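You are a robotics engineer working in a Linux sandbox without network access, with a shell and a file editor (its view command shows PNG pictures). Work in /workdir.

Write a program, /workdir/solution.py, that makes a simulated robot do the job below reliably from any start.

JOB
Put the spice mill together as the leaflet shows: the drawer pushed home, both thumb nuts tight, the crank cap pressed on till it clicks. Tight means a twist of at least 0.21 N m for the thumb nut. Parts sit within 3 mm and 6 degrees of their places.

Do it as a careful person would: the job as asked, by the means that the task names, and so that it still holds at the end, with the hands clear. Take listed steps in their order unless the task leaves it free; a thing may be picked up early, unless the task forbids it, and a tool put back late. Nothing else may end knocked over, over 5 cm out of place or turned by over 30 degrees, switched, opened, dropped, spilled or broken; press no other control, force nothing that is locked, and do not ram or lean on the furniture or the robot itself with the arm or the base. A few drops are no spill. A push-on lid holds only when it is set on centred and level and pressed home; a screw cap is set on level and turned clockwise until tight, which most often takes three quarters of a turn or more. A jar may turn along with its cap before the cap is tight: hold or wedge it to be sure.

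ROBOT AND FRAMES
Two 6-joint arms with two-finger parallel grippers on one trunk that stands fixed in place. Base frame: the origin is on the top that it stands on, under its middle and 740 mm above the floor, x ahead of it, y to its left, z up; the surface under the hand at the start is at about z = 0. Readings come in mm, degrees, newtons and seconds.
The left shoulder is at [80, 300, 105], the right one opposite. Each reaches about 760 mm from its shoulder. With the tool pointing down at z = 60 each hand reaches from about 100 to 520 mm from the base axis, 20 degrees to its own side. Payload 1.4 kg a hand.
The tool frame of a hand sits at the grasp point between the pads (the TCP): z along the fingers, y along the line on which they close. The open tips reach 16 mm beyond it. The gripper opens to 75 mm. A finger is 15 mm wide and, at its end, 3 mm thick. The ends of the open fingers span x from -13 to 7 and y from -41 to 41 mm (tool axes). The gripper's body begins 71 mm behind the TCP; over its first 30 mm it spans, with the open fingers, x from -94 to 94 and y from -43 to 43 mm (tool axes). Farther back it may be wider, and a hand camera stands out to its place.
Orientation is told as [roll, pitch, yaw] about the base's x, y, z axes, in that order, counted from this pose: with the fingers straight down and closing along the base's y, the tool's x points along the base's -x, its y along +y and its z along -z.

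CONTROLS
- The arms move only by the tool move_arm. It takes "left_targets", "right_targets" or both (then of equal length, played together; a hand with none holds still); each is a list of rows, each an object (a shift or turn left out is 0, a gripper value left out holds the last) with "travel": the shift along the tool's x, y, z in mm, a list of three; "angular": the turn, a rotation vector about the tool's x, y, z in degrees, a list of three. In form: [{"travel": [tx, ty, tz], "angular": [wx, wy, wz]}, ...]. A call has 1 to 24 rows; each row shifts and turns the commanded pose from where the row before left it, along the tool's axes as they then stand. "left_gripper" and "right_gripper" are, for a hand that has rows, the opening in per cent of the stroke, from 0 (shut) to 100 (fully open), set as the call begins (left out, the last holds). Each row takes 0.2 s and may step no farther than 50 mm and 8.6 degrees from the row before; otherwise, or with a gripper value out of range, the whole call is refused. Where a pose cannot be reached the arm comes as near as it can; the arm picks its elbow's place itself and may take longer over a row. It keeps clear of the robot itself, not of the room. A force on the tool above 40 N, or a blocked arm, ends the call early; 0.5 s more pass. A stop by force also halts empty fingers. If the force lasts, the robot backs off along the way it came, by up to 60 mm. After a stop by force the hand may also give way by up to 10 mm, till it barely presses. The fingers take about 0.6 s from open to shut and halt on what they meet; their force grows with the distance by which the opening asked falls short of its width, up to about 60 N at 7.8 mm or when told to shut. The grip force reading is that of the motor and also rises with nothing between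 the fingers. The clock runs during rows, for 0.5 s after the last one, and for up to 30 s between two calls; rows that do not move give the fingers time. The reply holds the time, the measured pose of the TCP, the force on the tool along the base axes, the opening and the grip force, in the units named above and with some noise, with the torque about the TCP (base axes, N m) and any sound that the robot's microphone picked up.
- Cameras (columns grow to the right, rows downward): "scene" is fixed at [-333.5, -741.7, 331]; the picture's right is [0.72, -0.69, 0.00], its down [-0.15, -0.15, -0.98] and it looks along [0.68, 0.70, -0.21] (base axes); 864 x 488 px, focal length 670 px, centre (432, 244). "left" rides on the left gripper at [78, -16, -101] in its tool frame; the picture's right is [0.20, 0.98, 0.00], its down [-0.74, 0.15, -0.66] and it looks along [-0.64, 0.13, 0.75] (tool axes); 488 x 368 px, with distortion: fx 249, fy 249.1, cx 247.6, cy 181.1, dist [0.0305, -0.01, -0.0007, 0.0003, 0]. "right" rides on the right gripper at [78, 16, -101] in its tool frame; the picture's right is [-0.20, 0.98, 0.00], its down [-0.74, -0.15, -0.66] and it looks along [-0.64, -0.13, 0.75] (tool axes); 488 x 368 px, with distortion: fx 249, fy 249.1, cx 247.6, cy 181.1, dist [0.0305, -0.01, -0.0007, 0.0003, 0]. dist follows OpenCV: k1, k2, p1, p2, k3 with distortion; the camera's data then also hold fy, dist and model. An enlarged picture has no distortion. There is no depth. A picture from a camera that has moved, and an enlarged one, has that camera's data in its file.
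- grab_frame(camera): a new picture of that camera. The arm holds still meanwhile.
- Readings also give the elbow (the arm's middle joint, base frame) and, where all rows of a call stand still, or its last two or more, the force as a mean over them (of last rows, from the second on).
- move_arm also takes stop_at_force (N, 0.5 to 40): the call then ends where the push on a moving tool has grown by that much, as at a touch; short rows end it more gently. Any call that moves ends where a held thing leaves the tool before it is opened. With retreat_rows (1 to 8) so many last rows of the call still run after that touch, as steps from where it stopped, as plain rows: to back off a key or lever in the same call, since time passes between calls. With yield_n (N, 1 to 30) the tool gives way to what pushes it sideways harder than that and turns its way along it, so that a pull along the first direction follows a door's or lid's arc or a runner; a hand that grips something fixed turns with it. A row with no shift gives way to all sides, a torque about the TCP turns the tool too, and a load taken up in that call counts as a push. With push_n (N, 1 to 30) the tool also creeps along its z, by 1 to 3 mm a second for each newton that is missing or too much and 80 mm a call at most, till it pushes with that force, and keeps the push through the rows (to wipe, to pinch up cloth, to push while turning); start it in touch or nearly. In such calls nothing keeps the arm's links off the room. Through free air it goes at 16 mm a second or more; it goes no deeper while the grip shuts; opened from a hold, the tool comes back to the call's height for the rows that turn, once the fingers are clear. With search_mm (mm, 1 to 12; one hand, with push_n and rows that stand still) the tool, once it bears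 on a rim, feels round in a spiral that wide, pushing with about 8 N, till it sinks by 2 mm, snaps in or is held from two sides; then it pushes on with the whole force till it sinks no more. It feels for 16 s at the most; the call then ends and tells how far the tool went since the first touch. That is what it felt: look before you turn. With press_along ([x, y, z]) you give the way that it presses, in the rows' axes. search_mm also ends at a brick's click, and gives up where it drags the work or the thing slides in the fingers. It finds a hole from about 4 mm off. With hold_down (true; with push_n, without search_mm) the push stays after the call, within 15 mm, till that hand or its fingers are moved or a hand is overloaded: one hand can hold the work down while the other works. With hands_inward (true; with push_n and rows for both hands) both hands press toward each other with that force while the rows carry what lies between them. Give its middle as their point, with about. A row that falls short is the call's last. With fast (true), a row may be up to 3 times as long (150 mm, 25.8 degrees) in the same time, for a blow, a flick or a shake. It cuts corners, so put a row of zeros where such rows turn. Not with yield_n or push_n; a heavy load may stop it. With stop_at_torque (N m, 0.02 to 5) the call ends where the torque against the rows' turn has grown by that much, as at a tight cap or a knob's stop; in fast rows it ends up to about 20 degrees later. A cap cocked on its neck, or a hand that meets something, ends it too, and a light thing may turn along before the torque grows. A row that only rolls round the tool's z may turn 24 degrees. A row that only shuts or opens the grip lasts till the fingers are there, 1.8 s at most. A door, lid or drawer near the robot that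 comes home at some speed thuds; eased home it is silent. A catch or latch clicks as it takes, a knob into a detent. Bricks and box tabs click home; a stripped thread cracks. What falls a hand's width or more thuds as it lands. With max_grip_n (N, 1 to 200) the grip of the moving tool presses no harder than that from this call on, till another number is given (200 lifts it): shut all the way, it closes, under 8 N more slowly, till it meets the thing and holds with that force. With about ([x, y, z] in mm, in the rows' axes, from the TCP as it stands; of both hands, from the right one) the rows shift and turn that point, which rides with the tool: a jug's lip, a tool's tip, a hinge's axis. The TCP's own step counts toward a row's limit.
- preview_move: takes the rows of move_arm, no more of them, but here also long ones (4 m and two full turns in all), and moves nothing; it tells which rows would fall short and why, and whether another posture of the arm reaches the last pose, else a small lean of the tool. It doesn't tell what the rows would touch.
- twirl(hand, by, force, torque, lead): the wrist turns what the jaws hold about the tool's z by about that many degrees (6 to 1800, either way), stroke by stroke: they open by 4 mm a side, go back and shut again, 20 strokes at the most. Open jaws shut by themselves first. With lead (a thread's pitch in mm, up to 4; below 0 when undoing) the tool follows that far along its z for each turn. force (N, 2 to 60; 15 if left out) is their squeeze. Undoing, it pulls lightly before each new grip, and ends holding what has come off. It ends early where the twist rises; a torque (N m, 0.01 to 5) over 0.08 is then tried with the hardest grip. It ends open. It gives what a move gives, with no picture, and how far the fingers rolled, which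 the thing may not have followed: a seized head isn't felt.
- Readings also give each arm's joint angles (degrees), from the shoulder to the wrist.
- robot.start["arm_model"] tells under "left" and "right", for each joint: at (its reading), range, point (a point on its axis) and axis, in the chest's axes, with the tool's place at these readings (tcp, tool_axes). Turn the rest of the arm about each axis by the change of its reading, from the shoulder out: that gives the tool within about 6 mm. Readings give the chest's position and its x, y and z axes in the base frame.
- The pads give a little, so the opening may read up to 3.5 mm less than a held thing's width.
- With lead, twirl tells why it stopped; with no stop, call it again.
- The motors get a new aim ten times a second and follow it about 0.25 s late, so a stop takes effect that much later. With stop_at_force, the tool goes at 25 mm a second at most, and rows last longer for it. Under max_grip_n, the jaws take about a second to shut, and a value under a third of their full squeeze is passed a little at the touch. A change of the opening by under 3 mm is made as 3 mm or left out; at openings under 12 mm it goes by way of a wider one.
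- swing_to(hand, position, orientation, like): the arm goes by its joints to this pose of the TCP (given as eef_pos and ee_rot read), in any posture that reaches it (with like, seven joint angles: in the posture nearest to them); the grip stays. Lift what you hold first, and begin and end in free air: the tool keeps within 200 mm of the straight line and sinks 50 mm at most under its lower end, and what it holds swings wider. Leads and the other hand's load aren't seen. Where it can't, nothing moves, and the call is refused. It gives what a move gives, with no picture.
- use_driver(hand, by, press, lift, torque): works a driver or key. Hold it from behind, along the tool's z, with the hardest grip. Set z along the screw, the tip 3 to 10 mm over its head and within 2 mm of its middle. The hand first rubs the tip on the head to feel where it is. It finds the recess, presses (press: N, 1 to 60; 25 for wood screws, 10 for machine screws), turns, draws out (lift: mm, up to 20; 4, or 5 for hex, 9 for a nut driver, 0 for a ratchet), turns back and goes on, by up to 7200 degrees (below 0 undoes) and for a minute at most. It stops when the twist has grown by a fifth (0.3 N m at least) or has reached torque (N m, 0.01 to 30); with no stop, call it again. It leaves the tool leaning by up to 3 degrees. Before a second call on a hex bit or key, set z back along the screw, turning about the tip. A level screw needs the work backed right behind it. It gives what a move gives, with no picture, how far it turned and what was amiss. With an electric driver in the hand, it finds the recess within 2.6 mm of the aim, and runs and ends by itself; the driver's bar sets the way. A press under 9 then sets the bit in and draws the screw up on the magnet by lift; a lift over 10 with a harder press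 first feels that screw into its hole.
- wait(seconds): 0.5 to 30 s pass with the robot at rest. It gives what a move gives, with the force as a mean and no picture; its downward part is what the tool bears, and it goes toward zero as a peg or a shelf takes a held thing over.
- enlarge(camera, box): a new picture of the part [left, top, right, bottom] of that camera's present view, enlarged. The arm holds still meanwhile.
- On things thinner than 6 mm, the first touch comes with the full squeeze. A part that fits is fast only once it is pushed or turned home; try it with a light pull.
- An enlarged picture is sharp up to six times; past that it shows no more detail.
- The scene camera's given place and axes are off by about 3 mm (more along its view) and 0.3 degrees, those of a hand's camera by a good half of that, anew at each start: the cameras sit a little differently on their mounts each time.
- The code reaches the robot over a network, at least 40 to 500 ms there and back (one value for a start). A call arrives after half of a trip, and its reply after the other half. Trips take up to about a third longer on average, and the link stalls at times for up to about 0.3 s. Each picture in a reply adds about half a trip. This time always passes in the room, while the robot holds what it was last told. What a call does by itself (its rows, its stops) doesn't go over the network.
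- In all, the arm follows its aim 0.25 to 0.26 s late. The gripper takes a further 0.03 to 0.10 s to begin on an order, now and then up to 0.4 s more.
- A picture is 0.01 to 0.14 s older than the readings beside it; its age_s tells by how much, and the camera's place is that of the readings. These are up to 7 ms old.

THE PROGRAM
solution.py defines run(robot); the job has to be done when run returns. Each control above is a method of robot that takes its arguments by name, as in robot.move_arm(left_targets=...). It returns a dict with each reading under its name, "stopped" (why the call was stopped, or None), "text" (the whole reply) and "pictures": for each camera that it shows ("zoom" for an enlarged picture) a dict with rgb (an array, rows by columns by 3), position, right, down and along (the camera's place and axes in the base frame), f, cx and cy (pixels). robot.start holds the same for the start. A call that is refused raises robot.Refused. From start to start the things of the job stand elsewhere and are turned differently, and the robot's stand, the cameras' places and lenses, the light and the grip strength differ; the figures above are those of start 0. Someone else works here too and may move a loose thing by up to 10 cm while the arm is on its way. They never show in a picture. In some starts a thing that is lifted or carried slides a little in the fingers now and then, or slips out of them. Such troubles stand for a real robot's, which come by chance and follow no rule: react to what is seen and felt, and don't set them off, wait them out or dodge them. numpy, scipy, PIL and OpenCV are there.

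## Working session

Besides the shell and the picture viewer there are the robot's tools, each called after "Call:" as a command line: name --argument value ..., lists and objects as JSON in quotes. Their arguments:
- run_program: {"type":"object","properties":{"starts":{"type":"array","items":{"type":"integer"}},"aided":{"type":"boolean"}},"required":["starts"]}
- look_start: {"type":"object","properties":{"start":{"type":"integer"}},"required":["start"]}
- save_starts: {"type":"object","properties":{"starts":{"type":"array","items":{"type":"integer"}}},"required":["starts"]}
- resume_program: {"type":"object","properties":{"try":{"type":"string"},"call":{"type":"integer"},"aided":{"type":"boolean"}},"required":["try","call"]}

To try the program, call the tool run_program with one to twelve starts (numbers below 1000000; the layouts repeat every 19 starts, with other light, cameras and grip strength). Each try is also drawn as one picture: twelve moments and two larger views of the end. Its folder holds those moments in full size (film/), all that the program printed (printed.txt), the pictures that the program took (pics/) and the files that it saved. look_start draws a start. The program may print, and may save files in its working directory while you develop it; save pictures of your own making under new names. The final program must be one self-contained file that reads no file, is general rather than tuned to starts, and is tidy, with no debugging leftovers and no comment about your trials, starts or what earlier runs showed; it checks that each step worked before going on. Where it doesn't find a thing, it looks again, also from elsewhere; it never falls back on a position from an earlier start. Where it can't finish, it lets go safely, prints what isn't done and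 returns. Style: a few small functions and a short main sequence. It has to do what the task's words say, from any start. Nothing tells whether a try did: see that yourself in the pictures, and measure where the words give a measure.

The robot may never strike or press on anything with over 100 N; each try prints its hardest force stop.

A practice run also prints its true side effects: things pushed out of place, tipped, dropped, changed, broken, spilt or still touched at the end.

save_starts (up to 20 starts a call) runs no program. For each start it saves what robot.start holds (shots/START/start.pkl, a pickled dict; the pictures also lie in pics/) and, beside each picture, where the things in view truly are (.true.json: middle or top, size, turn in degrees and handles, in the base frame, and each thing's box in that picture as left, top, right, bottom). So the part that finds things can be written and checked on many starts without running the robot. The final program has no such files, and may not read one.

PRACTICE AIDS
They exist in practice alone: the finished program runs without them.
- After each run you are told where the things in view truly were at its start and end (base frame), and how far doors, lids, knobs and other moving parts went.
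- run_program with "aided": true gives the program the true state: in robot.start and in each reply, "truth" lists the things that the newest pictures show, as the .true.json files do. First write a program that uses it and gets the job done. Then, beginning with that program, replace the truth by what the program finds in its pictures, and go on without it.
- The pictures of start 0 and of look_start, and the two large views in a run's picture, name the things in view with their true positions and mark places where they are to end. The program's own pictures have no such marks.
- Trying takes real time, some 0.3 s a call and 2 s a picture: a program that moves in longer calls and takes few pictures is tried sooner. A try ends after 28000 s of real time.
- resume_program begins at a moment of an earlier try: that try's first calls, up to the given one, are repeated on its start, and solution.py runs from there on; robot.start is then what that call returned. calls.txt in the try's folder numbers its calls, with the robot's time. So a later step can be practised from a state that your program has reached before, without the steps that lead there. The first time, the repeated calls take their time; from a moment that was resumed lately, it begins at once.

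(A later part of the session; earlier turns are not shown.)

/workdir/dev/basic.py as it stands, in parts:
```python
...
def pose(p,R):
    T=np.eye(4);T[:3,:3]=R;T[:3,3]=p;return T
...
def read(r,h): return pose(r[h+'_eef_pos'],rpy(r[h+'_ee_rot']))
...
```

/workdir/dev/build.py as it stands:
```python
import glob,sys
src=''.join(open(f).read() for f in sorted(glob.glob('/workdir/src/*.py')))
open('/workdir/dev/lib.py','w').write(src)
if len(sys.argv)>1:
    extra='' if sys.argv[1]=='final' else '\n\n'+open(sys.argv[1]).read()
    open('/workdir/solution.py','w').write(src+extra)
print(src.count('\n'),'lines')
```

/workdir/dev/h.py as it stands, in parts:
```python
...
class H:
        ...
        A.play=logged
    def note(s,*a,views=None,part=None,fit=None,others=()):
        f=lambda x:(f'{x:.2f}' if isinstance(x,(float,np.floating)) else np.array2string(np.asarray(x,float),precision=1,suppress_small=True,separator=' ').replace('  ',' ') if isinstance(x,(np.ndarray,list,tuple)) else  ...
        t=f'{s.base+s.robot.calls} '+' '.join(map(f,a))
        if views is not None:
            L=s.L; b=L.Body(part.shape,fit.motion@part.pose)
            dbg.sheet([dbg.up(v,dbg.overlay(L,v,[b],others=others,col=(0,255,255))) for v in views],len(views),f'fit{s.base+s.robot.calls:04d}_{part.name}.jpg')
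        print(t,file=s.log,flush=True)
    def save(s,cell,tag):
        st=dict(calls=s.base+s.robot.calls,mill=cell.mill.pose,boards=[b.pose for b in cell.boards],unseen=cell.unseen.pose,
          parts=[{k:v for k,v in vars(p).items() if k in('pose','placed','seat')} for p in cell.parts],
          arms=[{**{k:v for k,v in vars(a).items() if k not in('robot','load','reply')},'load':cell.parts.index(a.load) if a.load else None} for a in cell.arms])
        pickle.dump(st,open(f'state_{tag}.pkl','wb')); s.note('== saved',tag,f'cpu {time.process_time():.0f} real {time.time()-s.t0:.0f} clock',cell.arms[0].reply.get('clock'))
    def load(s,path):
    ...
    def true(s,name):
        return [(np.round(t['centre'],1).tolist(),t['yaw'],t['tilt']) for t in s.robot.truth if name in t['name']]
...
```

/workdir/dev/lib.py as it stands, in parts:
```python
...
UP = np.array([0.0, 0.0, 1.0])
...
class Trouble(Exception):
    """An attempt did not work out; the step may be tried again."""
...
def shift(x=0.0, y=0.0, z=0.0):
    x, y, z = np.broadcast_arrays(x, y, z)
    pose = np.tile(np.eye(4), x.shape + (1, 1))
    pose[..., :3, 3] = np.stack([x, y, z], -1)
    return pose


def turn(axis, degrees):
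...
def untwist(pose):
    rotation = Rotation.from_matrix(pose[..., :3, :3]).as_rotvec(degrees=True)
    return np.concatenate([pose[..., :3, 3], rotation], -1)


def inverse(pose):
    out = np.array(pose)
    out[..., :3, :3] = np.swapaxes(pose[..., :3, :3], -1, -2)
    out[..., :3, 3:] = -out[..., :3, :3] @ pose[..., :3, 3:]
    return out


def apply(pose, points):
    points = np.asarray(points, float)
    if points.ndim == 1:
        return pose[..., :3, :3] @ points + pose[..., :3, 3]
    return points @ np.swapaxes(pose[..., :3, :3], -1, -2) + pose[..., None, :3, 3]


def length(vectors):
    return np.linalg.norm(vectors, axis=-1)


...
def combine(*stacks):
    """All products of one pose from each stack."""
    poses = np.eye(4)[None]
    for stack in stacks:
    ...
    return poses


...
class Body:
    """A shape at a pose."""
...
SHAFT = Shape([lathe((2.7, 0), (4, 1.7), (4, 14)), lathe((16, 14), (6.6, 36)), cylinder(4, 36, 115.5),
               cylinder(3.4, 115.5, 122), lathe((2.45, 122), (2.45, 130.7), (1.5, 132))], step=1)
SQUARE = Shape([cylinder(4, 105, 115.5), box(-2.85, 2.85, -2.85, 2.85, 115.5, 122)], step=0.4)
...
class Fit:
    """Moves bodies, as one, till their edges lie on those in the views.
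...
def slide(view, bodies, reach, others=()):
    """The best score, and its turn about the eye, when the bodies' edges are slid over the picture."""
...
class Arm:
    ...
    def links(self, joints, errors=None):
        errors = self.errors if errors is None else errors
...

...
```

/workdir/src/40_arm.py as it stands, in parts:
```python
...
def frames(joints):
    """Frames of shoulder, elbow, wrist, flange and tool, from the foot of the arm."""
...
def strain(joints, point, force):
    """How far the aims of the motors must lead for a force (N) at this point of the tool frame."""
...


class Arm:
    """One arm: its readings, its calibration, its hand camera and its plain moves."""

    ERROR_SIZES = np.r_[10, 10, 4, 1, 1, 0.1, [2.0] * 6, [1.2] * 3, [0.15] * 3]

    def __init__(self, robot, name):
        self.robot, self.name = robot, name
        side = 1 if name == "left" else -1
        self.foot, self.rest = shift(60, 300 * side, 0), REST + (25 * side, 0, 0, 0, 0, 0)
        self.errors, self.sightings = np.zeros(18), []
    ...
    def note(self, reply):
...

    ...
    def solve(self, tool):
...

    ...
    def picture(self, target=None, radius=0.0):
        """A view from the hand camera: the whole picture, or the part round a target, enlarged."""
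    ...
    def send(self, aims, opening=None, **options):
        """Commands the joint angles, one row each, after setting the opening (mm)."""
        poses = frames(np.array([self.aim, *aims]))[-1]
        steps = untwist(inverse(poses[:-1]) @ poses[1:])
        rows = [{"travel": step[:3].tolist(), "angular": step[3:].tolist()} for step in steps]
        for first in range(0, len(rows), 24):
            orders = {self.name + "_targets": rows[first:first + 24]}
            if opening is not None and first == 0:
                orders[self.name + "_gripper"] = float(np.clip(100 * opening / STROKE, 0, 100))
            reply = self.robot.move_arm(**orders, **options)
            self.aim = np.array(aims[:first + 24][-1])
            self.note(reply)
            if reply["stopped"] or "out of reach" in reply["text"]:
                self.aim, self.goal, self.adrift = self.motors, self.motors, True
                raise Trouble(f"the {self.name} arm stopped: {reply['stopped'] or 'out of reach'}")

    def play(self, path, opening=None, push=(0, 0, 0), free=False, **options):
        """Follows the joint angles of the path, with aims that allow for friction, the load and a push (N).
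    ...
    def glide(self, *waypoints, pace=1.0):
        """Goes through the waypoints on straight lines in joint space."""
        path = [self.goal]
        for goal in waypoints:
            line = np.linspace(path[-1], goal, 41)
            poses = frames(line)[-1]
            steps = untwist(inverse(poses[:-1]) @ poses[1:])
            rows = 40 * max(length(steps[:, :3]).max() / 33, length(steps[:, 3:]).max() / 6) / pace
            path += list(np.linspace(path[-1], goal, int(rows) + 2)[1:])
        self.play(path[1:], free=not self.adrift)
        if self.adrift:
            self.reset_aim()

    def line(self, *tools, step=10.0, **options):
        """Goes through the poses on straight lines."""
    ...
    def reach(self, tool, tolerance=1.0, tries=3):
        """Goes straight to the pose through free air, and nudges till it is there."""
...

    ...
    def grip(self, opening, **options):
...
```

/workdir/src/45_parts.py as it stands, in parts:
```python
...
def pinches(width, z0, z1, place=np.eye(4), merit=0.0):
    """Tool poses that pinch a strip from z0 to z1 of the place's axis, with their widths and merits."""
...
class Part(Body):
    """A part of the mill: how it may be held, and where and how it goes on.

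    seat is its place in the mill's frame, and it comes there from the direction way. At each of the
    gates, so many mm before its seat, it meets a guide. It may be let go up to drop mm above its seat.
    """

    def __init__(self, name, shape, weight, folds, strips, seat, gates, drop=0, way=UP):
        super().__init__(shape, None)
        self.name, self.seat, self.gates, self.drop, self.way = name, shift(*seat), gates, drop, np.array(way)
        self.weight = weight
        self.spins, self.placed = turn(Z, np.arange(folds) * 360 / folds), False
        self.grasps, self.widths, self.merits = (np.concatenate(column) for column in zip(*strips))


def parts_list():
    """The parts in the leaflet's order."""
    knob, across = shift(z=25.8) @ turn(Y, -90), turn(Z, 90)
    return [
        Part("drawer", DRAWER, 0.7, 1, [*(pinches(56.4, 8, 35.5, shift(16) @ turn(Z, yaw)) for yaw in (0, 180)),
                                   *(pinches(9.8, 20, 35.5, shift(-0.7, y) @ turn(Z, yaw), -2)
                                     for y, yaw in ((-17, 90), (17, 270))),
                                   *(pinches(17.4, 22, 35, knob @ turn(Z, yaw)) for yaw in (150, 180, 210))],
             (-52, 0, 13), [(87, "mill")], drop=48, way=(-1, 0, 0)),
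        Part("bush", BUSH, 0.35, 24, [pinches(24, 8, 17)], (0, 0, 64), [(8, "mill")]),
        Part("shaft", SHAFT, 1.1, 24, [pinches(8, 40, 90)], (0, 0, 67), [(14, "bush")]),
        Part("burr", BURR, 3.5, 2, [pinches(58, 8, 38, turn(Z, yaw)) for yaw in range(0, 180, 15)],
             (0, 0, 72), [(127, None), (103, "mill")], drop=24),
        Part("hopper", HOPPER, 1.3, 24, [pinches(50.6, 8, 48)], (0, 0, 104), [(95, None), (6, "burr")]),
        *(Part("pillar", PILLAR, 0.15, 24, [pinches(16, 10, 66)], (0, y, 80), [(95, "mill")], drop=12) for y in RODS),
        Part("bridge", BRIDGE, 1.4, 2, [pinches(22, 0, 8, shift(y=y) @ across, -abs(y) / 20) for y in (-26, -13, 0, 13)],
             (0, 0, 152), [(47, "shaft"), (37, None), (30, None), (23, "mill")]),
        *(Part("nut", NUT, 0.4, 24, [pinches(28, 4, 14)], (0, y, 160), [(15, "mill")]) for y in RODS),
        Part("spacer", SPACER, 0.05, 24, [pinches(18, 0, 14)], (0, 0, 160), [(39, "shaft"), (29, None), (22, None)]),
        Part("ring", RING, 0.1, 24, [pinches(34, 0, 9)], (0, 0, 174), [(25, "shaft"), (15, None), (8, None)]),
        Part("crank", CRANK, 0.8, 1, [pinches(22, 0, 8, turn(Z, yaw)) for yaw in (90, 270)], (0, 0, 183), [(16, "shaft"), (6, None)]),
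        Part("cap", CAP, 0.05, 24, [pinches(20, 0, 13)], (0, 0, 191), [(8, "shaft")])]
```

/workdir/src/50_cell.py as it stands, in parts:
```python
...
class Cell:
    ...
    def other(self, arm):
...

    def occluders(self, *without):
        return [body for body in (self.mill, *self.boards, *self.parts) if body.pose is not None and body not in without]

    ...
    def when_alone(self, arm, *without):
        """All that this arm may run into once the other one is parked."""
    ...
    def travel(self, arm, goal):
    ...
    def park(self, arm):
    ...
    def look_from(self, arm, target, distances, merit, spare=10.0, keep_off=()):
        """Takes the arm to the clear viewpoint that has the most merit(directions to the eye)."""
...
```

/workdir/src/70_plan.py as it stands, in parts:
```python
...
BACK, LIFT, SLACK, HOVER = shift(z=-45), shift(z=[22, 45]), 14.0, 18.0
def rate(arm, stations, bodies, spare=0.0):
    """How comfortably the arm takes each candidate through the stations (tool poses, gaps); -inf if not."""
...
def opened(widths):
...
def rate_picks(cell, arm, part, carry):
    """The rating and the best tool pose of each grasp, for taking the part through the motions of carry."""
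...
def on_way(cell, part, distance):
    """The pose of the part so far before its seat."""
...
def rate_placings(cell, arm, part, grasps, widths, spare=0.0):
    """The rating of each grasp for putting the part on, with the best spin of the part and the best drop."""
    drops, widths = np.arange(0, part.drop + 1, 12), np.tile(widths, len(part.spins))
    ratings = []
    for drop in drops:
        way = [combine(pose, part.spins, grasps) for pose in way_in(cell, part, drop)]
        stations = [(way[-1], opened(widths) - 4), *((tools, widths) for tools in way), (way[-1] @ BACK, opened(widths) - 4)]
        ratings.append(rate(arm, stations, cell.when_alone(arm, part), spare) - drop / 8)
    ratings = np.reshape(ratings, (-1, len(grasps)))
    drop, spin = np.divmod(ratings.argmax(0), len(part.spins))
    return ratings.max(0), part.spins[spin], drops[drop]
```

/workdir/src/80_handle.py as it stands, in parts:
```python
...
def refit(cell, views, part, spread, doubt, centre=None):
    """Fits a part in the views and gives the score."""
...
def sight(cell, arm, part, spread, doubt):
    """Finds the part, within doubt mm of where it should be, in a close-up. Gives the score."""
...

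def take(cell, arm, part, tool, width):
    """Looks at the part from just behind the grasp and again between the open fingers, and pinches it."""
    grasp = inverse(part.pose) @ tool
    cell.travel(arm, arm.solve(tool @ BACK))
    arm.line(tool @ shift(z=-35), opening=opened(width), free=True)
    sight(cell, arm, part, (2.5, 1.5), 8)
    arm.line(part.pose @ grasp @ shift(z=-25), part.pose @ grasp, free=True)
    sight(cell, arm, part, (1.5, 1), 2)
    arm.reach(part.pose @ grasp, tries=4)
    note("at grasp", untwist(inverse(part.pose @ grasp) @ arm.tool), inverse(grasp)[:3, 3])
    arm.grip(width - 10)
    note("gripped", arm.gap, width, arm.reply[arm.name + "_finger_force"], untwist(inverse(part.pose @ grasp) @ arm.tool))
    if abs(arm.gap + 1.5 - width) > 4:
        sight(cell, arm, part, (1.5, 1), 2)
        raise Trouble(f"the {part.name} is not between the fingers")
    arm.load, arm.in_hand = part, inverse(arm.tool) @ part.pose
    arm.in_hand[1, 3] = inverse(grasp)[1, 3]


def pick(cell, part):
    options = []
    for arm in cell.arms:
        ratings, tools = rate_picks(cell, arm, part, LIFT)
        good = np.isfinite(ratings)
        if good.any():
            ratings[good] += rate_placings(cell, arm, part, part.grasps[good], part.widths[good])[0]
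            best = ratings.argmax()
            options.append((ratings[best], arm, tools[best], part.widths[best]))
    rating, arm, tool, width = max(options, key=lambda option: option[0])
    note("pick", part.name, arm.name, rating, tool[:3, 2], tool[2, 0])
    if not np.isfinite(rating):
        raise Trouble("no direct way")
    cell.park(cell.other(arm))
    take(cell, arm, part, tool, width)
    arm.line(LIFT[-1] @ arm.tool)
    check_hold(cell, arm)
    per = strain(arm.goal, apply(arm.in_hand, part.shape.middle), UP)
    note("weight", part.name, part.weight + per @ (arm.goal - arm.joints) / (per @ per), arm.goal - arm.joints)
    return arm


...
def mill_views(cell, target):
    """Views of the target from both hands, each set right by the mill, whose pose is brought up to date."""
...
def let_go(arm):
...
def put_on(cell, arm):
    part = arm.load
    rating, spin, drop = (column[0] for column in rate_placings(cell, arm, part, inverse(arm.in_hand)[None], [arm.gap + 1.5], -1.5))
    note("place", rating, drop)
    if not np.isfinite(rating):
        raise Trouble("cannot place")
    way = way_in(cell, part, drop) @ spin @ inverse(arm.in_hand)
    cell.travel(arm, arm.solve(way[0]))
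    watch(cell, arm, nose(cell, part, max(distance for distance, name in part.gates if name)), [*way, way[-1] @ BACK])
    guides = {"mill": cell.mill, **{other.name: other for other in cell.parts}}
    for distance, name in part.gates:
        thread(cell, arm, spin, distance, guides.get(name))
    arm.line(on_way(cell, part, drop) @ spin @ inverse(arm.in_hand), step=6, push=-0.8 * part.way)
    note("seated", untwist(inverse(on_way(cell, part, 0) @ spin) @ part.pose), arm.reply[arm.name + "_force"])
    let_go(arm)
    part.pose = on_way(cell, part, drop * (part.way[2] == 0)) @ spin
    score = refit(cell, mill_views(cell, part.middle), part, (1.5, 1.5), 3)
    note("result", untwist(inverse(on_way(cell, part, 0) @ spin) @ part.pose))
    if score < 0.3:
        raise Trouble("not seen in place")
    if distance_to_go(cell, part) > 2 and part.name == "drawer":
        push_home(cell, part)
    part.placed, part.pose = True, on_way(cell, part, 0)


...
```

View /tmp/a.png

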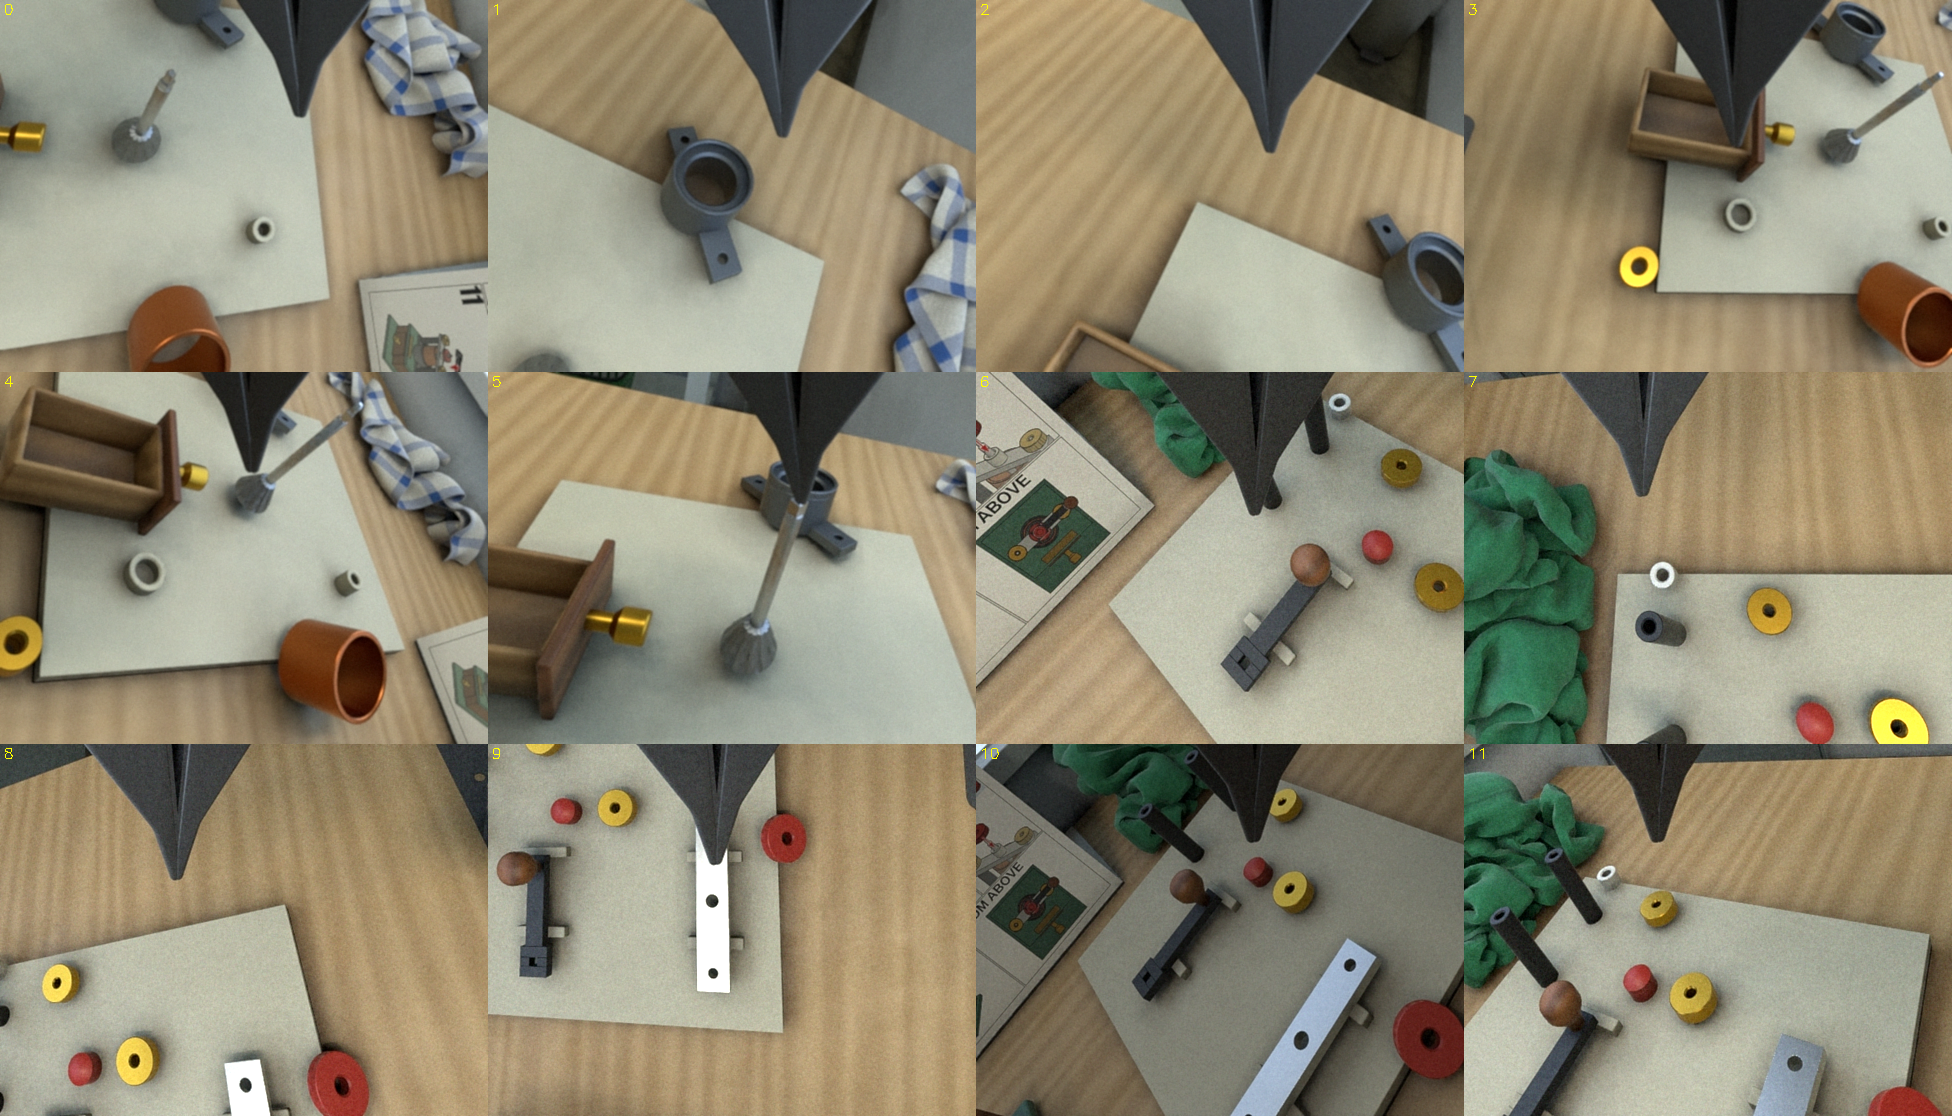

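```bash
cd /workdir; python3 - <<'E'
import re
def sub(f,a,b,n=1):
    s=open(f).read(); assert a in s,(f,a); open(f,'w').write(s.replace(a,b) if n==0 else s.replace(a,b,n))
A='src/40_arm.py'
sub(A,'''        poses = frames(np.array([self.aim, *aims]))[-1]
        steps = untwist(inverse(poses[:-1]) @ poses[1:])
        rows = [{"travel": step[:3].tolist(), "angular": step[3:].tolist()} for step in steps]
''','''        aims = np.array([self.aim, *aims])
        counts = (strides(aims) / (48, 8.3)).max(1).astype(int) + 1
        aims = np.concatenate([np.linspace(a, b, count + 1)[1:] for a, b, count in zip(aims, aims[1:], counts)])
        rows = [{"travel": step[:3].tolist(), "angular": step[3:].tolist()} for step in tool_steps([self.aim, *aims])]
''')
sub(A,'''class Arm:
''','''def tool_steps(path):
    """The tool's shift and turn, in its own axes, from each row of joint angles to the next."""
    poses = frames(np.array(path))[-1]
    return untwist(inverse(poses[:-1]) @ poses[1:])


def strides(path):
    return length(tool_steps(path).reshape(-1, 2, 3))


class Arm:
''')
sub(A,'''            line = np.linspace(path[-1], goal, 41)
            poses = frames(line)[-1]
            steps = untwist(inverse(poses[:-1]) @ poses[1:])
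            rows = 40 * max(length(steps[:, :3]).max() / 33, length(steps[:, 3:]).max() / 6) / pace
''','''            rows = 40 * (strides(np.linspace(path[-1], goal, 41)) / (33, 6)).max() / pace
''')
P='src/45_parts.py'
sub(P,'''    seat is its place in the mill's frame, and it comes there from the direction way. At each of the
    gates, so many mm before its seat, it meets a guide. It may be let go up to drop mm above its seat.
    """

    def __init__(self, name, shape, weight, folds, strips, seat, gates, drop=0, way=UP):
        super().__init__(shape, None)
        self.name, self.seat, self.gates, self.drop, self.way = name, shift(*seat), gates, drop, np.array(way)
        self.weight = weight
''','''    seat is its place in the mill's frame, and it comes there from the direction way. At each of the
    gates, so many mm before its seat, it meets a guide, and it may be let go at any of the stops.
    """

    def __init__(self, name, shape, weight, folds, strips, seat, gates, stops=(0,), way=UP):
        super().__init__(shape, None)
        self.name, self.weight, self.seat, self.way = name, weight, shift(*seat), np.array(way)
        self.gates, self.stops = gates, np.array(stops)
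''')
sub(P,'drop=48, way','stops=(0, 12, 24, 36, 48), way')
sub(P,'drop=24)','stops=(0, 12, 24))')
sub(P,'(0, y, 80), [(95, "mill")], drop=12)','(0, y, 80.3), [(95, "mill")], (0, 12))')
sub(P,'(0, 0, 152), [(47','(0, 0, 152.4), [(47')
sub(P,'(0, y, 160), [(15, "mill")])','(0, y, 160.4), [(15, "mill")], (6,))')
sub(P,'(0, 0, 160), [(39','(0, 0, 160.4), [(39')
sub(P,'(0, 0, 174)','(0, 0, 174.4)')
sub(P,'(0, 0, 183)','(0, 0, 183.4)')
sub(P,'(0, 0, 191), [(8, "shaft")])','(0, 0, 191.4), [(8, "shaft")], (3,))')
sub(P,'[pinches(8, 40, 90)]','[pinches(8, 40, 90), pinches(6.5, 117, 131, merit=-9)]')
L='src/70_plan.py'
sub(L,'''    drops, widths = np.arange(0, part.drop + 1, 12), np.tile(widths, len(part.spins))
    ratings = []
    for drop in drops:''','''    widths, ratings = np.tile(widths, len(part.spins)), []
    for drop in part.stops:''')
sub(L,'part.spins[spin], drops[drop]','part.spins[spin], part.stops[drop]')
H='src/80_handle.py'
s=open(H).read()
s=s[:s.index('    part.pose = on_way(cell, part, drop * (part.way[2] == 0)) @ spin')]+'''    part.pose = on_way(cell, part, part.stops[0] if part.way[Z] else drop) @ spin
    score = refit(cell, mill_views(cell, part.middle), part, (1.5, 1.5), 3)
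    note("result", untwist(inverse(on_way(cell, part, 0) @ spin) @ part.pose))
    if score < 0.3:
        raise Trouble("not seen in place")
    part.placed, part.pose = True, on_way(cell, part, distance_to_go(cell, part) * bool(part.stops[0] or not part.way[Z]))


def distance_to_go(cell, part):
    return (inverse(on_way(cell, part, 0)) @ part.pose)[:3, 3] @ part.way
'''
s=s.replace('''    note("gripped", arm.gap, width, arm.reply[arm.name + "_finger_force"], untwist(inverse(part.pose @ grasp) @ arm.tool))
    if abs(arm.gap + 1.5 - width) > 4:
        sight(cell, arm, part, (1.5, 1), 2)
''','''    note("gripped", arm.gap, width, arm.reply[arm.name + "_finger_force"], untwist(inverse(part.pose @ grasp) @ arm.tool))
    if abs(arm.gap + 1.5 - width) > 4:
''')
s=s.replace('''    per = strain(arm.goal, apply(arm.in_hand, part.shape.middle), UP)
    note("weight", part.name, part.weight + per @ (arm.goal - arm.joints) / (per @ per), arm.goal - arm.joints)
''','')
open(H,'w').write(s)
open('src/85_finish.py','w').write('''

# ---------------------------------------------------------------- pushing, turning and pressing

TIGHT, NUT_GAP = 0.4, 44.0


def get_hold(cell, part, carry, merit=lambda tools: 0):
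    """Pinches a part that is on the mill, so that it can be taken through the motions of carry."""
    options = [(ratings + merit(tools), tools, arm) for arm in cell.arms for ratings, tools in [rate_picks(cell, arm, part, carry)]]
    ratings, tools, arm = max(options, key=lambda option: option[0].max())
    note("hold", part.name, arm.name, ratings.max(), tools[ratings.argmax()][:3, 2])
    if not np.isfinite(ratings.max()):
        raise Trouble(f"no hand can get at the {part.name}")
    cell.park(cell.other(arm))
    take(cell, arm, part, tools[ratings.argmax()], part.widths[ratings.argmax()])
    return arm


def push_home(cell, part):
    carry = shift(*np.outer(-cell.mill.pose[:3, :3] @ part.way, np.array([0.5, 1]) * (distance_to_go(cell, part) + 2.5)))
    arm = get_hold(cell, part, carry)
    arm.line(*carry @ arm.tool, step=8)
    let_go(arm)
    sight(cell, arm, part, (2, 1), 4)
    note("result", untwist(inverse(on_way(cell, part, 0)) @ part.pose))


def widest_stroke(cell, arm, part):
    """The rating, the angle and the first grasp of the longest clockwise stroke that the arm can give a nut."""
    grasps = combine(part.spins, part.grasps)
    high, low = (on_way(cell, part, height) @ grasps for height in (part.stops[0], 0.5))
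    gaps = np.full(len(grasps), NUT_GAP)
    clear = rate(arm, [(high, gaps), (low, gaps), (high @ BACK, gaps)], cell.when_alone(arm, part), 1.5) > -np.inf
    steps = np.cumprod([np.roll(clear.reshape(len(part.spins), -1), k, 0) for k in range(9)], 0).sum(0) - 1
    ratings = np.where(steps > 1, steps + part.merits, -np.inf).ravel()
    return ratings.max(), 15 * steps.flat[ratings.argmax()], grasps[ratings.argmax()], arm


def tighten(cell, part):
    """Turns a nut clockwise, stroke by stroke, till it resists with the twist wanted."""
    rating, stroke, grasp, arm = max((widest_stroke(cell, arm, part) for arm in cell.arms), key=lambda option: option[0])
    note("stroke", arm.name, rating, stroke, grasp[:3, 2])
    if not np.isfinite(rating):
        raise Trouble("no hand can turn the nut")
    cell.park(cell.other(arm))
    height = distance_to_go(cell, part)
    close_in(cell, arm, part, shift(z=max(2 - height, 0)) @ part.pose @ grasp, NUT_GAP)
    axis, twists = shift(*part.pose[:2, 3]) @ shift(z=-on_way(cell, part, 0)[2, 3]) @ shift(*-on_way(cell, part, 0)[:2, 3]) @ on_way(cell, part, 0), []
    axis = shift(*(part.pose - on_way(cell, part, 0))[:2, 3]) @ on_way(cell, part, 0)
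    for left in np.arange(height, -2.5, -stroke / 360):
        arc = axis @ shift(z=max(left, 2)) @ turn(Z, -np.arange(0, stroke + 1, 7.5)) @ grasp
        arm.reach(arc[0], 1.5, 2)
        arm.grip(18)
        for done, piece in enumerate([arc[2::2]] if left > 1 else arc[2::2, None]):
            arm.line(*piece, step=24)
            twists.append(arm.reply[arm.name + "_ft_torque"][Z])
            note("twist", left, done, 100 * twists[-1], arm.gap, arm.reply[arm.name + "_force"], untwist(inverse(piece[-1]) @ arm.tool))
            if min(twists[-2:]) > TIGHT - 0.1 and twists[-1] > TIGHT:
                part.pose = on_way(cell, part, 0)
                return let_go(arm)
        arm.grip(NUT_GAP)
        arm.line(*arc[::-2], step=24)
    raise Trouble("the nut does not get tight")


def square_yaw(cell, shaft):
    """Measures how far the shaft's square is turned against the mill, from -45 to 45 degrees."""
    target, views, yaws = apply(shaft.pose, SQUARE.middle), [], np.arange(-45, 45, 2.0)
    scores = np.zeros(len(yaws))
    for arm in cell.arms:
        cell.look_from(arm, target, (130, 180), lambda way: -2 * abs(way[:, Z] - 0.5))
        view = arm.picture(target, 20)
        body = Body(SHAFT, shaft.pose)
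        body.pose = slide(view, [body], 30, cell.occluders(shaft))[1] @ body.pose
        body.pose = Fit([view], [body], target, (2, 0.3), 1, cell.occluders(shaft)).motion @ body.pose
        here = [slide(view, [Body(SQUARE, body.pose @ turn(Z, yaw))], 2, cell.occluders(shaft))[0] for yaw in yaws]
        scores += here
        note("square", yaws[np.argmax(here)], np.array(here) * 100, views=[view], part=Part("square", SQUARE, 0, 1, [pinches(6, 0, 9)], (0, 0, 0), []), fit=None, pose=body.pose @ turn(Z, yaws[np.argmax(here)]))
    return yaws[scores.argmax()]


def align_square(cell):
    """Turns the shaft till its square fits the crank with the knob where the leaflet has it."""
    shaft = cell.part("shaft")
    for _ in range(4):
        yaw = square_yaw(cell, shaft)
        note("yaw", yaw)
        if abs(yaw) < 4:
            return
        carry = shaft.pose @ turn(Z, np.linspace(0, -yaw, 5)[1:]) @ inverse(shaft.pose)
        arm = get_hold(cell, shaft, carry)
        arm.line(*carry @ arm.tool)
        let_go(arm)
        shaft.pose = on_way(cell, shaft, 0)


def press_on(cell, part):
    """Presses the cap down, ever harder, till it clicks."""
    arm = get_hold(cell, part, shift(z=[-2]), lambda tools: -30 * tools[:, Z, Z])
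    for force in range(4, 37, 4):
        tool = arm.tool
        arm.play([arm.solve(tool)] * 3, push=-force * UP)
        note("press", force, distance_to_go(cell, part), arm.reply[arm.name + "_force"], untwist(inverse(tool) @ arm.tool), arm.reply["text"].split("chest axes")[-1][55:])
        if "click" in arm.reply["text"]:
            break
    arm.play([arm.solve(tool)] * 3)
    let_go(arm)
''')
sub('src/85_finish.py','''    axis, twists = shift(*part.pose[:2, 3]) @ shift(z=-on_way(cell, part, 0)[2, 3]) @ shift(*-on_way(cell, part, 0)[:2, 3]) @ on_way(cell, part, 0), []
    axis = shift(*(part.pose - on_way(cell, part, 0))[:2, 3]) @ on_way(cell, part, 0)
''','''    axis, twists = shift(*(part.pose - on_way(cell, part, 0))[:2, 3]) @ on_way(cell, part, 0), [0]
''')
sub(H,'''def take(cell, arm, part, tool, width):
    """Looks at the part from just behind the grasp and again between the open fingers, and pinches it."""
    grasp = inverse(part.pose) @ tool
    cell.travel(arm, arm.solve(tool @ BACK))
    arm.line(tool @ shift(z=-35), opening=opened(width), free=True)
''','''def close_in(cell, arm, part, tool, opening):
    """Brings the open fingers round the part, looking at it from just behind the grasp and from there."""
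    grasp = inverse(part.pose) @ tool
    cell.travel(arm, arm.solve(tool @ BACK))
    arm.line(tool @ shift(z=-35), opening=opening, free=True)
''')
sub(H,'''    note("at grasp", untwist(inverse(part.pose @ grasp) @ arm.tool), inverse(grasp)[:3, 3])
''','''    note("at grasp", untwist(inverse(part.pose @ grasp) @ arm.tool), inverse(grasp)[:3, 3])


def take(cell, arm, part, tool, width):
    grasp = inverse(part.pose) @ tool
    close_in(cell, arm, part, tool, opened(width))
''')
sub('src/50_cell.py','''    def occluders(self''','''    def part(self, name):
        return next(part for part in self.parts if part.name == name)

    def occluders(self''')
sub('dev/h.py','fit=None,others=()):','fit=None,others=(),pose=None):')
sub('dev/h.py','b=L.Body(part.shape,fit.motion@part.pose)','b=L.Body(part.shape,fit.motion@part.pose if pose is None else pose)')
E
cat > dev/t13.py <<'E'
def run(robot):
    import sys,traceback; sys.path.insert(0,'/workdir/dev')
    import h
    H=h.H(globals(),robot); cell=H.load('/workdir/runs/022_start3/state_8.pkl')
    for i,part in list(enumerate(cell.parts))[8:]:
        try:
            if part.name=='crank': align_square(cell); H.save(cell,'sq'); note(H.true('shaft'))
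            put_on(cell,pick(cell,part)); H.save(cell,f'{i+1}a')
            if part.name=='nut': tighten(cell,part)
            if part.name=='cap': press_on(cell,part)
        except Trouble as e:
            note('TROUBLE',e); break
        H.save(cell,str(i+1))
    for arm in cell.arms: cell.park(arm)
E
sed -i "s/note(H.true('shaft'))/note(str(H.true('shaft')))/" dev/t13.py; python3 dev/build.py dev/t13.py; python3 -c "import solution"
```

```text
1279 lines
```

Call:
resume_program --try "022_start3" --call 296 --aided true

```text
start 3: the program ran to its end; ended at 1346 s after 362 calls; force stops 0; side effects: none; picture: runs/033_start3/film.png
truly, at the start (base frame, mm): spice drawer middle [311.0, 249.0, 35.0], turned -173.0 degrees; brass bush middle [244.0, 164.0, 21.0], turned 32.0 degrees; burr shaft middle [504.0, 207.0, 78.0], turned 145.0 degrees; ring burr middle [454.0, 339.0, 31.0], turned 116.0 degrees; copper hopper middle [358.0, 142.0, 36.0], turned 109.0 degrees; black pillar middle [465.0, -374.0, 48.0], turned -90.0 degrees; black pillar middle [465.0, -434.0, 48.0], turned -90.0 degrees; bridge bar middle [265.0, -325.0, 24.0], turned -90.0 degrees; white spacer middle [365.0, -446.0, 19.0], turned 159.0 degrees; red grind ring middle [216.0, -303.0, 15.0], turned -52.0 degrees; mill crank middle [400.0, -314.0, 41.0], turned -90.0 degrees; thumb nut middle [479.0, -247.0, 19.0], turned 161.0 degrees; thumb nut middle [447.0, -298.0, 19.0], turned -18.0 degrees; red crank cap middle [308.0, -456.0, 21.0], turned 112.0 degrees; cream burr board middle [368.0, 251.0, 14.0], turned -87.0 degrees; cream parts board middle [365.0, -355.0, 13.0], turned -90.0 degrees
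truly, at the end (base frame, mm): spice drawer middle [360.0, -39.0, 35.0], turned -92.0 degrees; burr shaft middle [387.0, -40.0, 133.0], turned 134.0 degrees; ring burr middle [388.0, -40.0, 91.0], turned 89.0 degrees; copper hopper middle [388.0, -40.0, 128.0], turned 59.0 degrees; black pillar middle [389.0, 9.0, 116.0], turned -91.0 degrees; black pillar middle [387.0, -88.0, 116.0], turned -1.0 degrees; bridge bar middle [388.0, -40.0, 156.0], turned -92.0 degrees; white spacer middle [365.0, -446.0, 19.0], turned 159.0 degrees; red grind ring middle [216.0, -303.0, 15.0], turned -52.0 degrees; mill crank middle [400.0, -314.0, 41.0], turned -90.0 degrees; thumb nut middle [388.0, 8.0, 167.0], turned 153.0 degrees; thumb nut middle [387.0, -88.0, 167.0], turned -41.0 degrees; red crank cap middle [308.0, -456.0, 21.0], turned 112.0 degrees; cream parts board middle [365.0, -355.0, 13.0], turned -90.0 degrees; cream burr board middle [368.0, 251.0, 14.0], turned -87.0 degrees
```

```bash
cd /workdir/runs/033_start3; grep -v -E ' (fit|slid|anchor|mill) ' notes.txt | cut -c1-150 | awk '!/twist/ || (NR%3==0) || $3<0.6'
```

```text
296 pick nut right 18.09 [ 0.7 -0.1 -0.7] -0.74
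306 at grasp [-0.8 -0.4 -0.1 0.1 -0.2 0. ] [ 8.2 0. 17.5]
307 gripped 26.70 28.00 50.50 [-0.9 0.1 -0.2 -0.1 -0.2 -0.1]
309 place 6.12 6
314 miss [-0.9 -2.4 3.9] [0. 0.] [ 0.5 -0.1 0.2]
317 lined [-0.6 0.3 3.2]
318 hop 0 15 [ 0.2 0.6 -2.9] [-0.2 0.4 1.9]
319 seated [0.4 0.8 5.1 0.2 0. 0.1] [1.2 2.7 1.4]
323 result [ 0.3 0.3 5.7 0.3 -0.2 0.1]
323 == saved 9a cpu 9 real 56 clock 610.40
323 stroke left 15.44 105 [ 0.7 0.2 -0.7]
333 at grasp [ 1. -0.9 0.3 0.1 -0.1 0. ] [ 8.2 -0. 17.5]
347 twist 5.07 0 6.00 26.10 [-2.8 0.3 -0.2] [-0.5 -0.1 0.5 -0.3 -0.5 -0.1]
362 twist 4.20 0 7.00 26.10 [-4.1 -0.1 0.3] [ 0.5 -0.1 0.1 -0.4 -0.3 -0.5]
377 twist 3.32 0 8.00 26.70 [-3.5 0.3 -0.1] [ 0.5 -0.1 0.9 -0.1 -0.3 -0. ]
392 twist 2.45 0 0.00 26.70 [-2.1 -1.4 -0.1] [-0.9 0.  1. -0.1 -0.5 -0.2]
407 twist 1.57 0 5.00 25.80 [-2.2 -0.1 -0.1] [-0.5 -0.2 0.9 -0.1 -0.4 -0.2]
418 twist 0.99 1 6.00 25.80 [ 1.8 -2.9 0.9] [-0.3 -0.2 -0.4 -0.2 -0. -0. ]
421 twist 0.99 4 8.00 25.80 [-1.4 -0.5 -0.8] [-0.3 -0.3 0.1 -0.3 -0.3 -0.2]
428 twist 0.70 0 6.00 26.10 [ 1. -2.2 0.4] [-0.3 0.2 -0.4 -0.  0.2 0. ]
431 twist 0.70 3 3.00 26.10 [ 2.7 -2.  1.8] [-0.6 -0.4 -0.3 0.  0.2 -0.1]
434 twist 0.70 6 5.00 25.80 [-2. -1.6 -0.2] [-0.1 -0.1 0.4 -0. -0.  0. ]
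439 twist 0.41 0 5.00 26.10 [ 1.6 -2.8 1.2] [-0.7 0.1 -0.3 -0.3 0.1 -0.2]
440 twist 0.41 1 5.00 26.10 [ 0.1 -0.1 1.5] [-1.1 -0.3 0.1 -0.2 0.2 -0.1]
441 twist 0.41 2 6.00 26.10 [ 1.4 -2.  1.2] [-1. -0.4 -0. -0.  0.2 -0. ]
442 twist 0.41 3 7.00 26.10 [ 2.5 -3. -0.1] [-0.9 0.  0.2 0.1 0.4 0.2]
443 twist 0.41 4 6.00 26.10 [-0.4 -1.5 -0.5] [-0.9 -0.1 0.1 -0. -0.3 0.1]
444 twist 0.41 5 6.00 26.10 [-1.4 -0.8 -0.6] [-0.7 -0.3 0.4 -0.1 -0.2 0. ]
445 twist 0.41 6 4.00 26.10 [-1.8 0.5 -0.6] [-0.8 -0.1 0.5 -0.2 -0.3 -0.2]
450 twist 0.12 0 6.00 26.40 [ 0.5 -2.9 3.5] [-0.2 -0.1 -1. -0.2 0.2 -0. ]
451 twist 0.12 1 5.00 26.40 [ 1.7 -2.1 0.5] [-0.7 -0.1 -1. -0.1 0.2 -0.1]
452 twist 0.12 2 8.00 26.10 [ 0.2 -0.3 0.3] [-0.6 -0.5 -0.8 -0.2 0.2 -0.1]
453 twist 0.12 3 5.00 26.10 [ 1.2 -1.6 0.4] [-0.6 -0.6 -0.6 -0.2 0.4 -0.2]
454 twist 0.12 4 9.00 26.10 [-2. -0.2 0.6] [-0.2 -0.4 -0.5 -0.3 -0.2 -0.2]
455 twist 0.12 5 4.00 26.10 [-1.7 0.2 -0.9] [-0.3 -0.5 -0.4 -0.4 -0.4 -0.3]
456 twist 0.12 6 10.00 26.10 [-2.  0.7 -1. ] [-0.4 -0.1 -0.1 -0.3 -0.1 -0.2]
461 twist -0.18 0 5.00 26.40 [-0.2 0.3 0.8] [ 0. -0.1 -0.2 -0.4 0.3 -0.2]
462 twist -0.18 1 10.00 26.40 [ 1.1 -2.  1.4] [-0.3 0. -0.3 -0.4 0.3 -0.2]
463 twist -0.18 2 15.00 26.40 [ 0.5 -0.8 0.8] [ 0. -0.6 -0.2 -0.4 0.4 -0.4]
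464 twist -0.18 3 23.00 26.40 [ 2.2 -1.9 2.3] [-0.4 -0.5 -0. -0.7 0.5 -0.6]
465 twist -0.18 4 53.00 26.40 [-3.6 -0.7 0.7] [-0. -0.6 0.1 -1.  0.4 -1.2]
466 twist -0.18 5 36.00 27.00 [-4.4 0.6 0.7] [ 1.1 -0.2 -1.1 -0.7 0.5 -1.7]
467 twist -0.18 6 16.00 25.80 [-2.6 -0.9 -0.2] [ 1.1 -0. -0.9 -0.5 0.3 -0.7]
472 twist -0.47 0 62.00 26.40 [-0.1 -2.4 2.1] [-1.  0.3 -0.6 -0.8 -0. -2. ]
473 twist -0.47 1 26.00 26.70 [ 1.5 -2.4 1.6] [-3.  0.1 1.6 -0.5 -0.4 -1.8]
474 twist -0.47 2 47.00 25.80 [ 2.3 -3.9 -0.2] [-3.7 -0.3 2.4 -1.1 -0.6 -2.1]
475 twist -0.47 3 49.00 26.70 [ 2.8 -4.5 0.7] [-5.8 0.4 4.4 -1.2 -1.1 -2.2]
477 == saved 9 cpu 14 real 728 clock 961.50
477 pick nut right 18.67 [ 0.7 0.3 -0.7] -0.74
487 at grasp [-0.4 0.2 0.5 -0.1 0.1 0.1] [ 8.2 -0. 17.5]
488 gripped 26.40 28.00 47.50 [-0.5 -0.1 0.3 0.  0.  0.1]
490 place 6.48 6
495 miss [-0.4 2.4 3.9] [0. 0.] [-1.3 1.3 1. ]
496 lined [0.3 0.1 1.9]
497 hop 0 15 [ 0.9 -0.8 -2.8] [-0.1 0.8 2.3]
498 seated [-0.3 0.8 11.6 0.5 -0.5 0.1] [-1.6 -1.  5.1]
502 result [ 0.4 0.8 5.5 0.3 -0.5 0.1]
502 == saved 10a cpu 22 real 785 clock 994.90
502 stroke right 15.44 105 [ 0.  0.7 -0.7]
512 at grasp [-0.2 -1.3 0.2 0.2 -0. -0. ] [ 8.2 0. 17.5]
515 twist 5.48 0 6.00 25.80 [ 0.1 -2.8 -0.7] [ 0.4 0.4 0.2 -0.5 -0.2 -0.9]
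530 twist 4.61 0 9.00 26.70 [0.9 0.2 0.2] [-0.1 0.2 -0.3 -0.3 -0.4 -0.7]
545 twist 3.73 0 4.00 26.70 [-0.5 -3.9 -0.1] [-0.3 0.5 -0.1 -0.1 -0.3 -0.5]
560 twist 2.86 0 5.00 26.10 [ 0.2 -2.9 0.8] [-1.  0.5 -0.2 0.1 -0.1 -0.1]
576 twist 1.98 0 4.00 25.80 [-0.6 -2.2 0.3] [-0.6 0.8 0.4 0.3 -0.3 -0.4]
593 twist 1.11 0 4.00 26.40 [ 0.1 -2.5 0.4] [ 1.4 1.4 -0.2 0.5 0.  0.1]
600 twist 0.81 2 6.00 26.40 [1.7 0.7 0.1] [-0.8 1.6 -0.1 0.3 0.1 -0.6]
603 twist 0.81 5 3.00 26.40 [-0.1 -1.2 -0.1] [ 0.4 1.9 -1.1 0.1 0.2 -0.8]
610 twist 0.52 0 4.00 26.40 [2.1 0.2 0.6] [-1.2 1.2 0.  0.3 0.2 -0.4]
611 twist 0.52 1 5.00 26.40 [ 1.6 -0.6 0.7] [-0.9 1.7 -0.3 0.3 0.4 -0.5]
612 twist 0.52 2 7.00 26.40 [3.4 1.3 1.6] [-1.  1.8 -0.5 0.2 0.2 -0.6]
613 twist 0.52 3 3.00 26.40 [ 1.1 -0.8 0.2] [-0.2 2.1 -0.9 0.4 0.2 -0.5]
614 twist 0.52 4 3.00 26.40 [-1.4 -1.9 0.6] [ 0.2 2.1 -0.9 0.4 0.2 -0.6]
615 twist 0.52 5 7.00 26.40 [-2.4 -3.2 -0.4] [ 0.6 2. -1.3 0.1 0.3 -0.8]
616 twist 0.52 6 5.00 26.40 [-0.5 -1.8 0.8] [ 0.9 1.8 -1.8 0.3 -0. -0.8]
621 twist 0.23 0 6.00 26.70 [2.6 0.4 0.7] [-0.6 1.1 1.2 -0.  0.5 -0.1]
622 twist 0.23 1 5.00 26.70 [ 2.6 -0.1 1. ] [-0.2 1.6 0.8 0.  0.4 -0.1]
623 twist 0.23 2 6.00 26.40 [3.5 2.2 0.9] [-0.1 1.8 0.3 0.2 0.2 -0.1]
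624 twist 0.23 3 8.00 26.40 [ 4.3 1.1 -0.1] [ 0.4 1.8 0.1 0.2 0.3 -0.2]
625 twist 0.23 4 5.00 26.40 [-0.9 -2.5 -1.6] [ 0.8 2.2 0.2 0.5 0.5 -0.1]
626 twist 0.23 5 7.00 26.40 [-0.3 -2.5 0.8] [ 1.6 1.9 -0.3 0.4 0.3 -0.2]
627 twist 0.23 6 5.00 26.40 [-0.7 -3.4 0.6] [ 1.5 1.7 -0.2 0.2 0.1 -0.6]
632 twist -0.06 0 5.00 26.70 [ 2.2 -1.2 2. ] [-1.5 1.5 1.3 0.3 0.3 0.1]
633 twist -0.06 1 2.00 26.70 [2. 0.2 0.8] [-1.2 1.7 0.7 -0.  0.2 -0.2]
634 twist -0.06 2 5.00 26.70 [ 1.9 -0.6 1.6] [-1.  1.7 0.4 0.3 0.2 -0.2]
635 twist -0.06 3 -1.00 26.70 [1. 0.4 1.7] [-0.6 2.  0.  0.3 0.1 -0.1]
636 twist -0.06 4 9.00 26.70 [-1.3 -2.9 0.2] [ 0.1 2.2 -0.  0.3 0.2 -0.3]
637 twist -0.06 5 4.00 26.70 [-2. -3.5 1. ] [ 0.5 2.2 -0.3 0.4 0. -0.4]
638 twist -0.06 6 5.00 26.70 [ 0.6 -2.7 0.6] [ 0.9 2. -0.9 0.6 -0.2 -0.3]
643 twist -0.35 0 9.00 26.70 [2.6 0.5 0.8] [-1.9 1.3 0.8 0.1 0.3 0.1]
644 twist -0.35 1 18.00 26.70 [ 3. -0.7 -1. ] [-1.5 1.5 0.4 -0.1 0.2 -0.3]
645 twist -0.35 2 28.00 26.70 [3.6 0. 0.9] [-1.3 1.6 0.  0.  0.2 -0.4]
646 twist -0.35 3 52.00 26.70 [ 4.2 0.4 -0.3] [-0.7 1.5 -0. -0.3 0.1 -1.5]
647 twist -0.35 4 15.00 26.40 [ 0.8 -1.9 -1.6] [-0.4 2.3 -0.1 0.3 0.2 -0.8]
648 twist -0.35 5 41.00 25.80 [ 0.5 -2.4 -0.2] [-0.  2.1 -1.1 -0.  0.4 -2.3]
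649 twist -0.35 6 40.00 26.70 [ 0.2 -2.5 0.1] [ 1.8 1.9 -3. -0.1 0.1 -3.1]
654 twist -0.64 0 13.00 26.10 [3.5 0.8 1. ] [-4.9 1.5 2.8 -0. -0.2 -0.9]
655 twist -0.64 1 58.00 26.10 [ 3.4 -0.2 1. ] [-5.7 1.8 4.1 -0.7 -0.4 -3. ]
656 TROUBLE the right arm stopped: stopped in row 5 (right hand): the held thing left the tool; the commanded pose is now the measured one
```

```bash
cd /workdir; python3 - <<'E'
f='src/85_finish.py'; s=open(f).read()
a=s.index('    axis, twists = shift('); b=s.index('def square_yaw')
s=s[:a]+'''    axis, twists = shift(*(part.pose - on_way(cell, part, 0))[:2, 3]) @ on_way(cell, part, 0), []
    for left in np.arange(height, -2.5, -stroke / 360):
        arc = arm.solve(axis @ shift(z=max(left, 2)) @ turn(Z, -np.arange(0, stroke + 1, 7.5)) @ grasp)
        for k, piece in enumerate(np.split(arc, range(3, len(arc), 2) if left < 0.5 else 1)):
            arm.play(piece if k else [arc[0], *piece], None if k else 18)
            twists.append(arm.reply[arm.name + "_ft_torque"][Z])
            note("twist", left, k, 100 * twists[-1], arm.gap, arm.reply[arm.name + "_force"], untwist(inverse(arm.links(piece[-1])[-1]) @ arm.tool))
            rise = np.array(twists) - min(np.median(twists[:12]), 0.15)
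            if left < 1.5 and (rise[-1] > TIGHT + 0.12 or (rise[-15:] > TIGHT + 0.04).sum() > 3):
                part.pose = on_way(cell, part, 0)
                return let_go(arm, NUT_GAP)
        arm.play([arc[-1], *arc[::-1]], NUT_GAP)
    raise Trouble("the nut does not get tight")


'''+s[b:]
s=s.replace('TIGHT, NUT_GAP = 0.4, 44.0','TIGHT, NUT_GAP = 0.21, 44.0').replace('let_go(arm, NUT_GAP)','let_go(arm)')
open(f,'w').write(s)
E
sed -i "s/\[8:\]/[10:]/" dev/t13.py; python3 dev/build.py dev/t13.py; python3 -c "import solution"
```

```text
1277 lines
```

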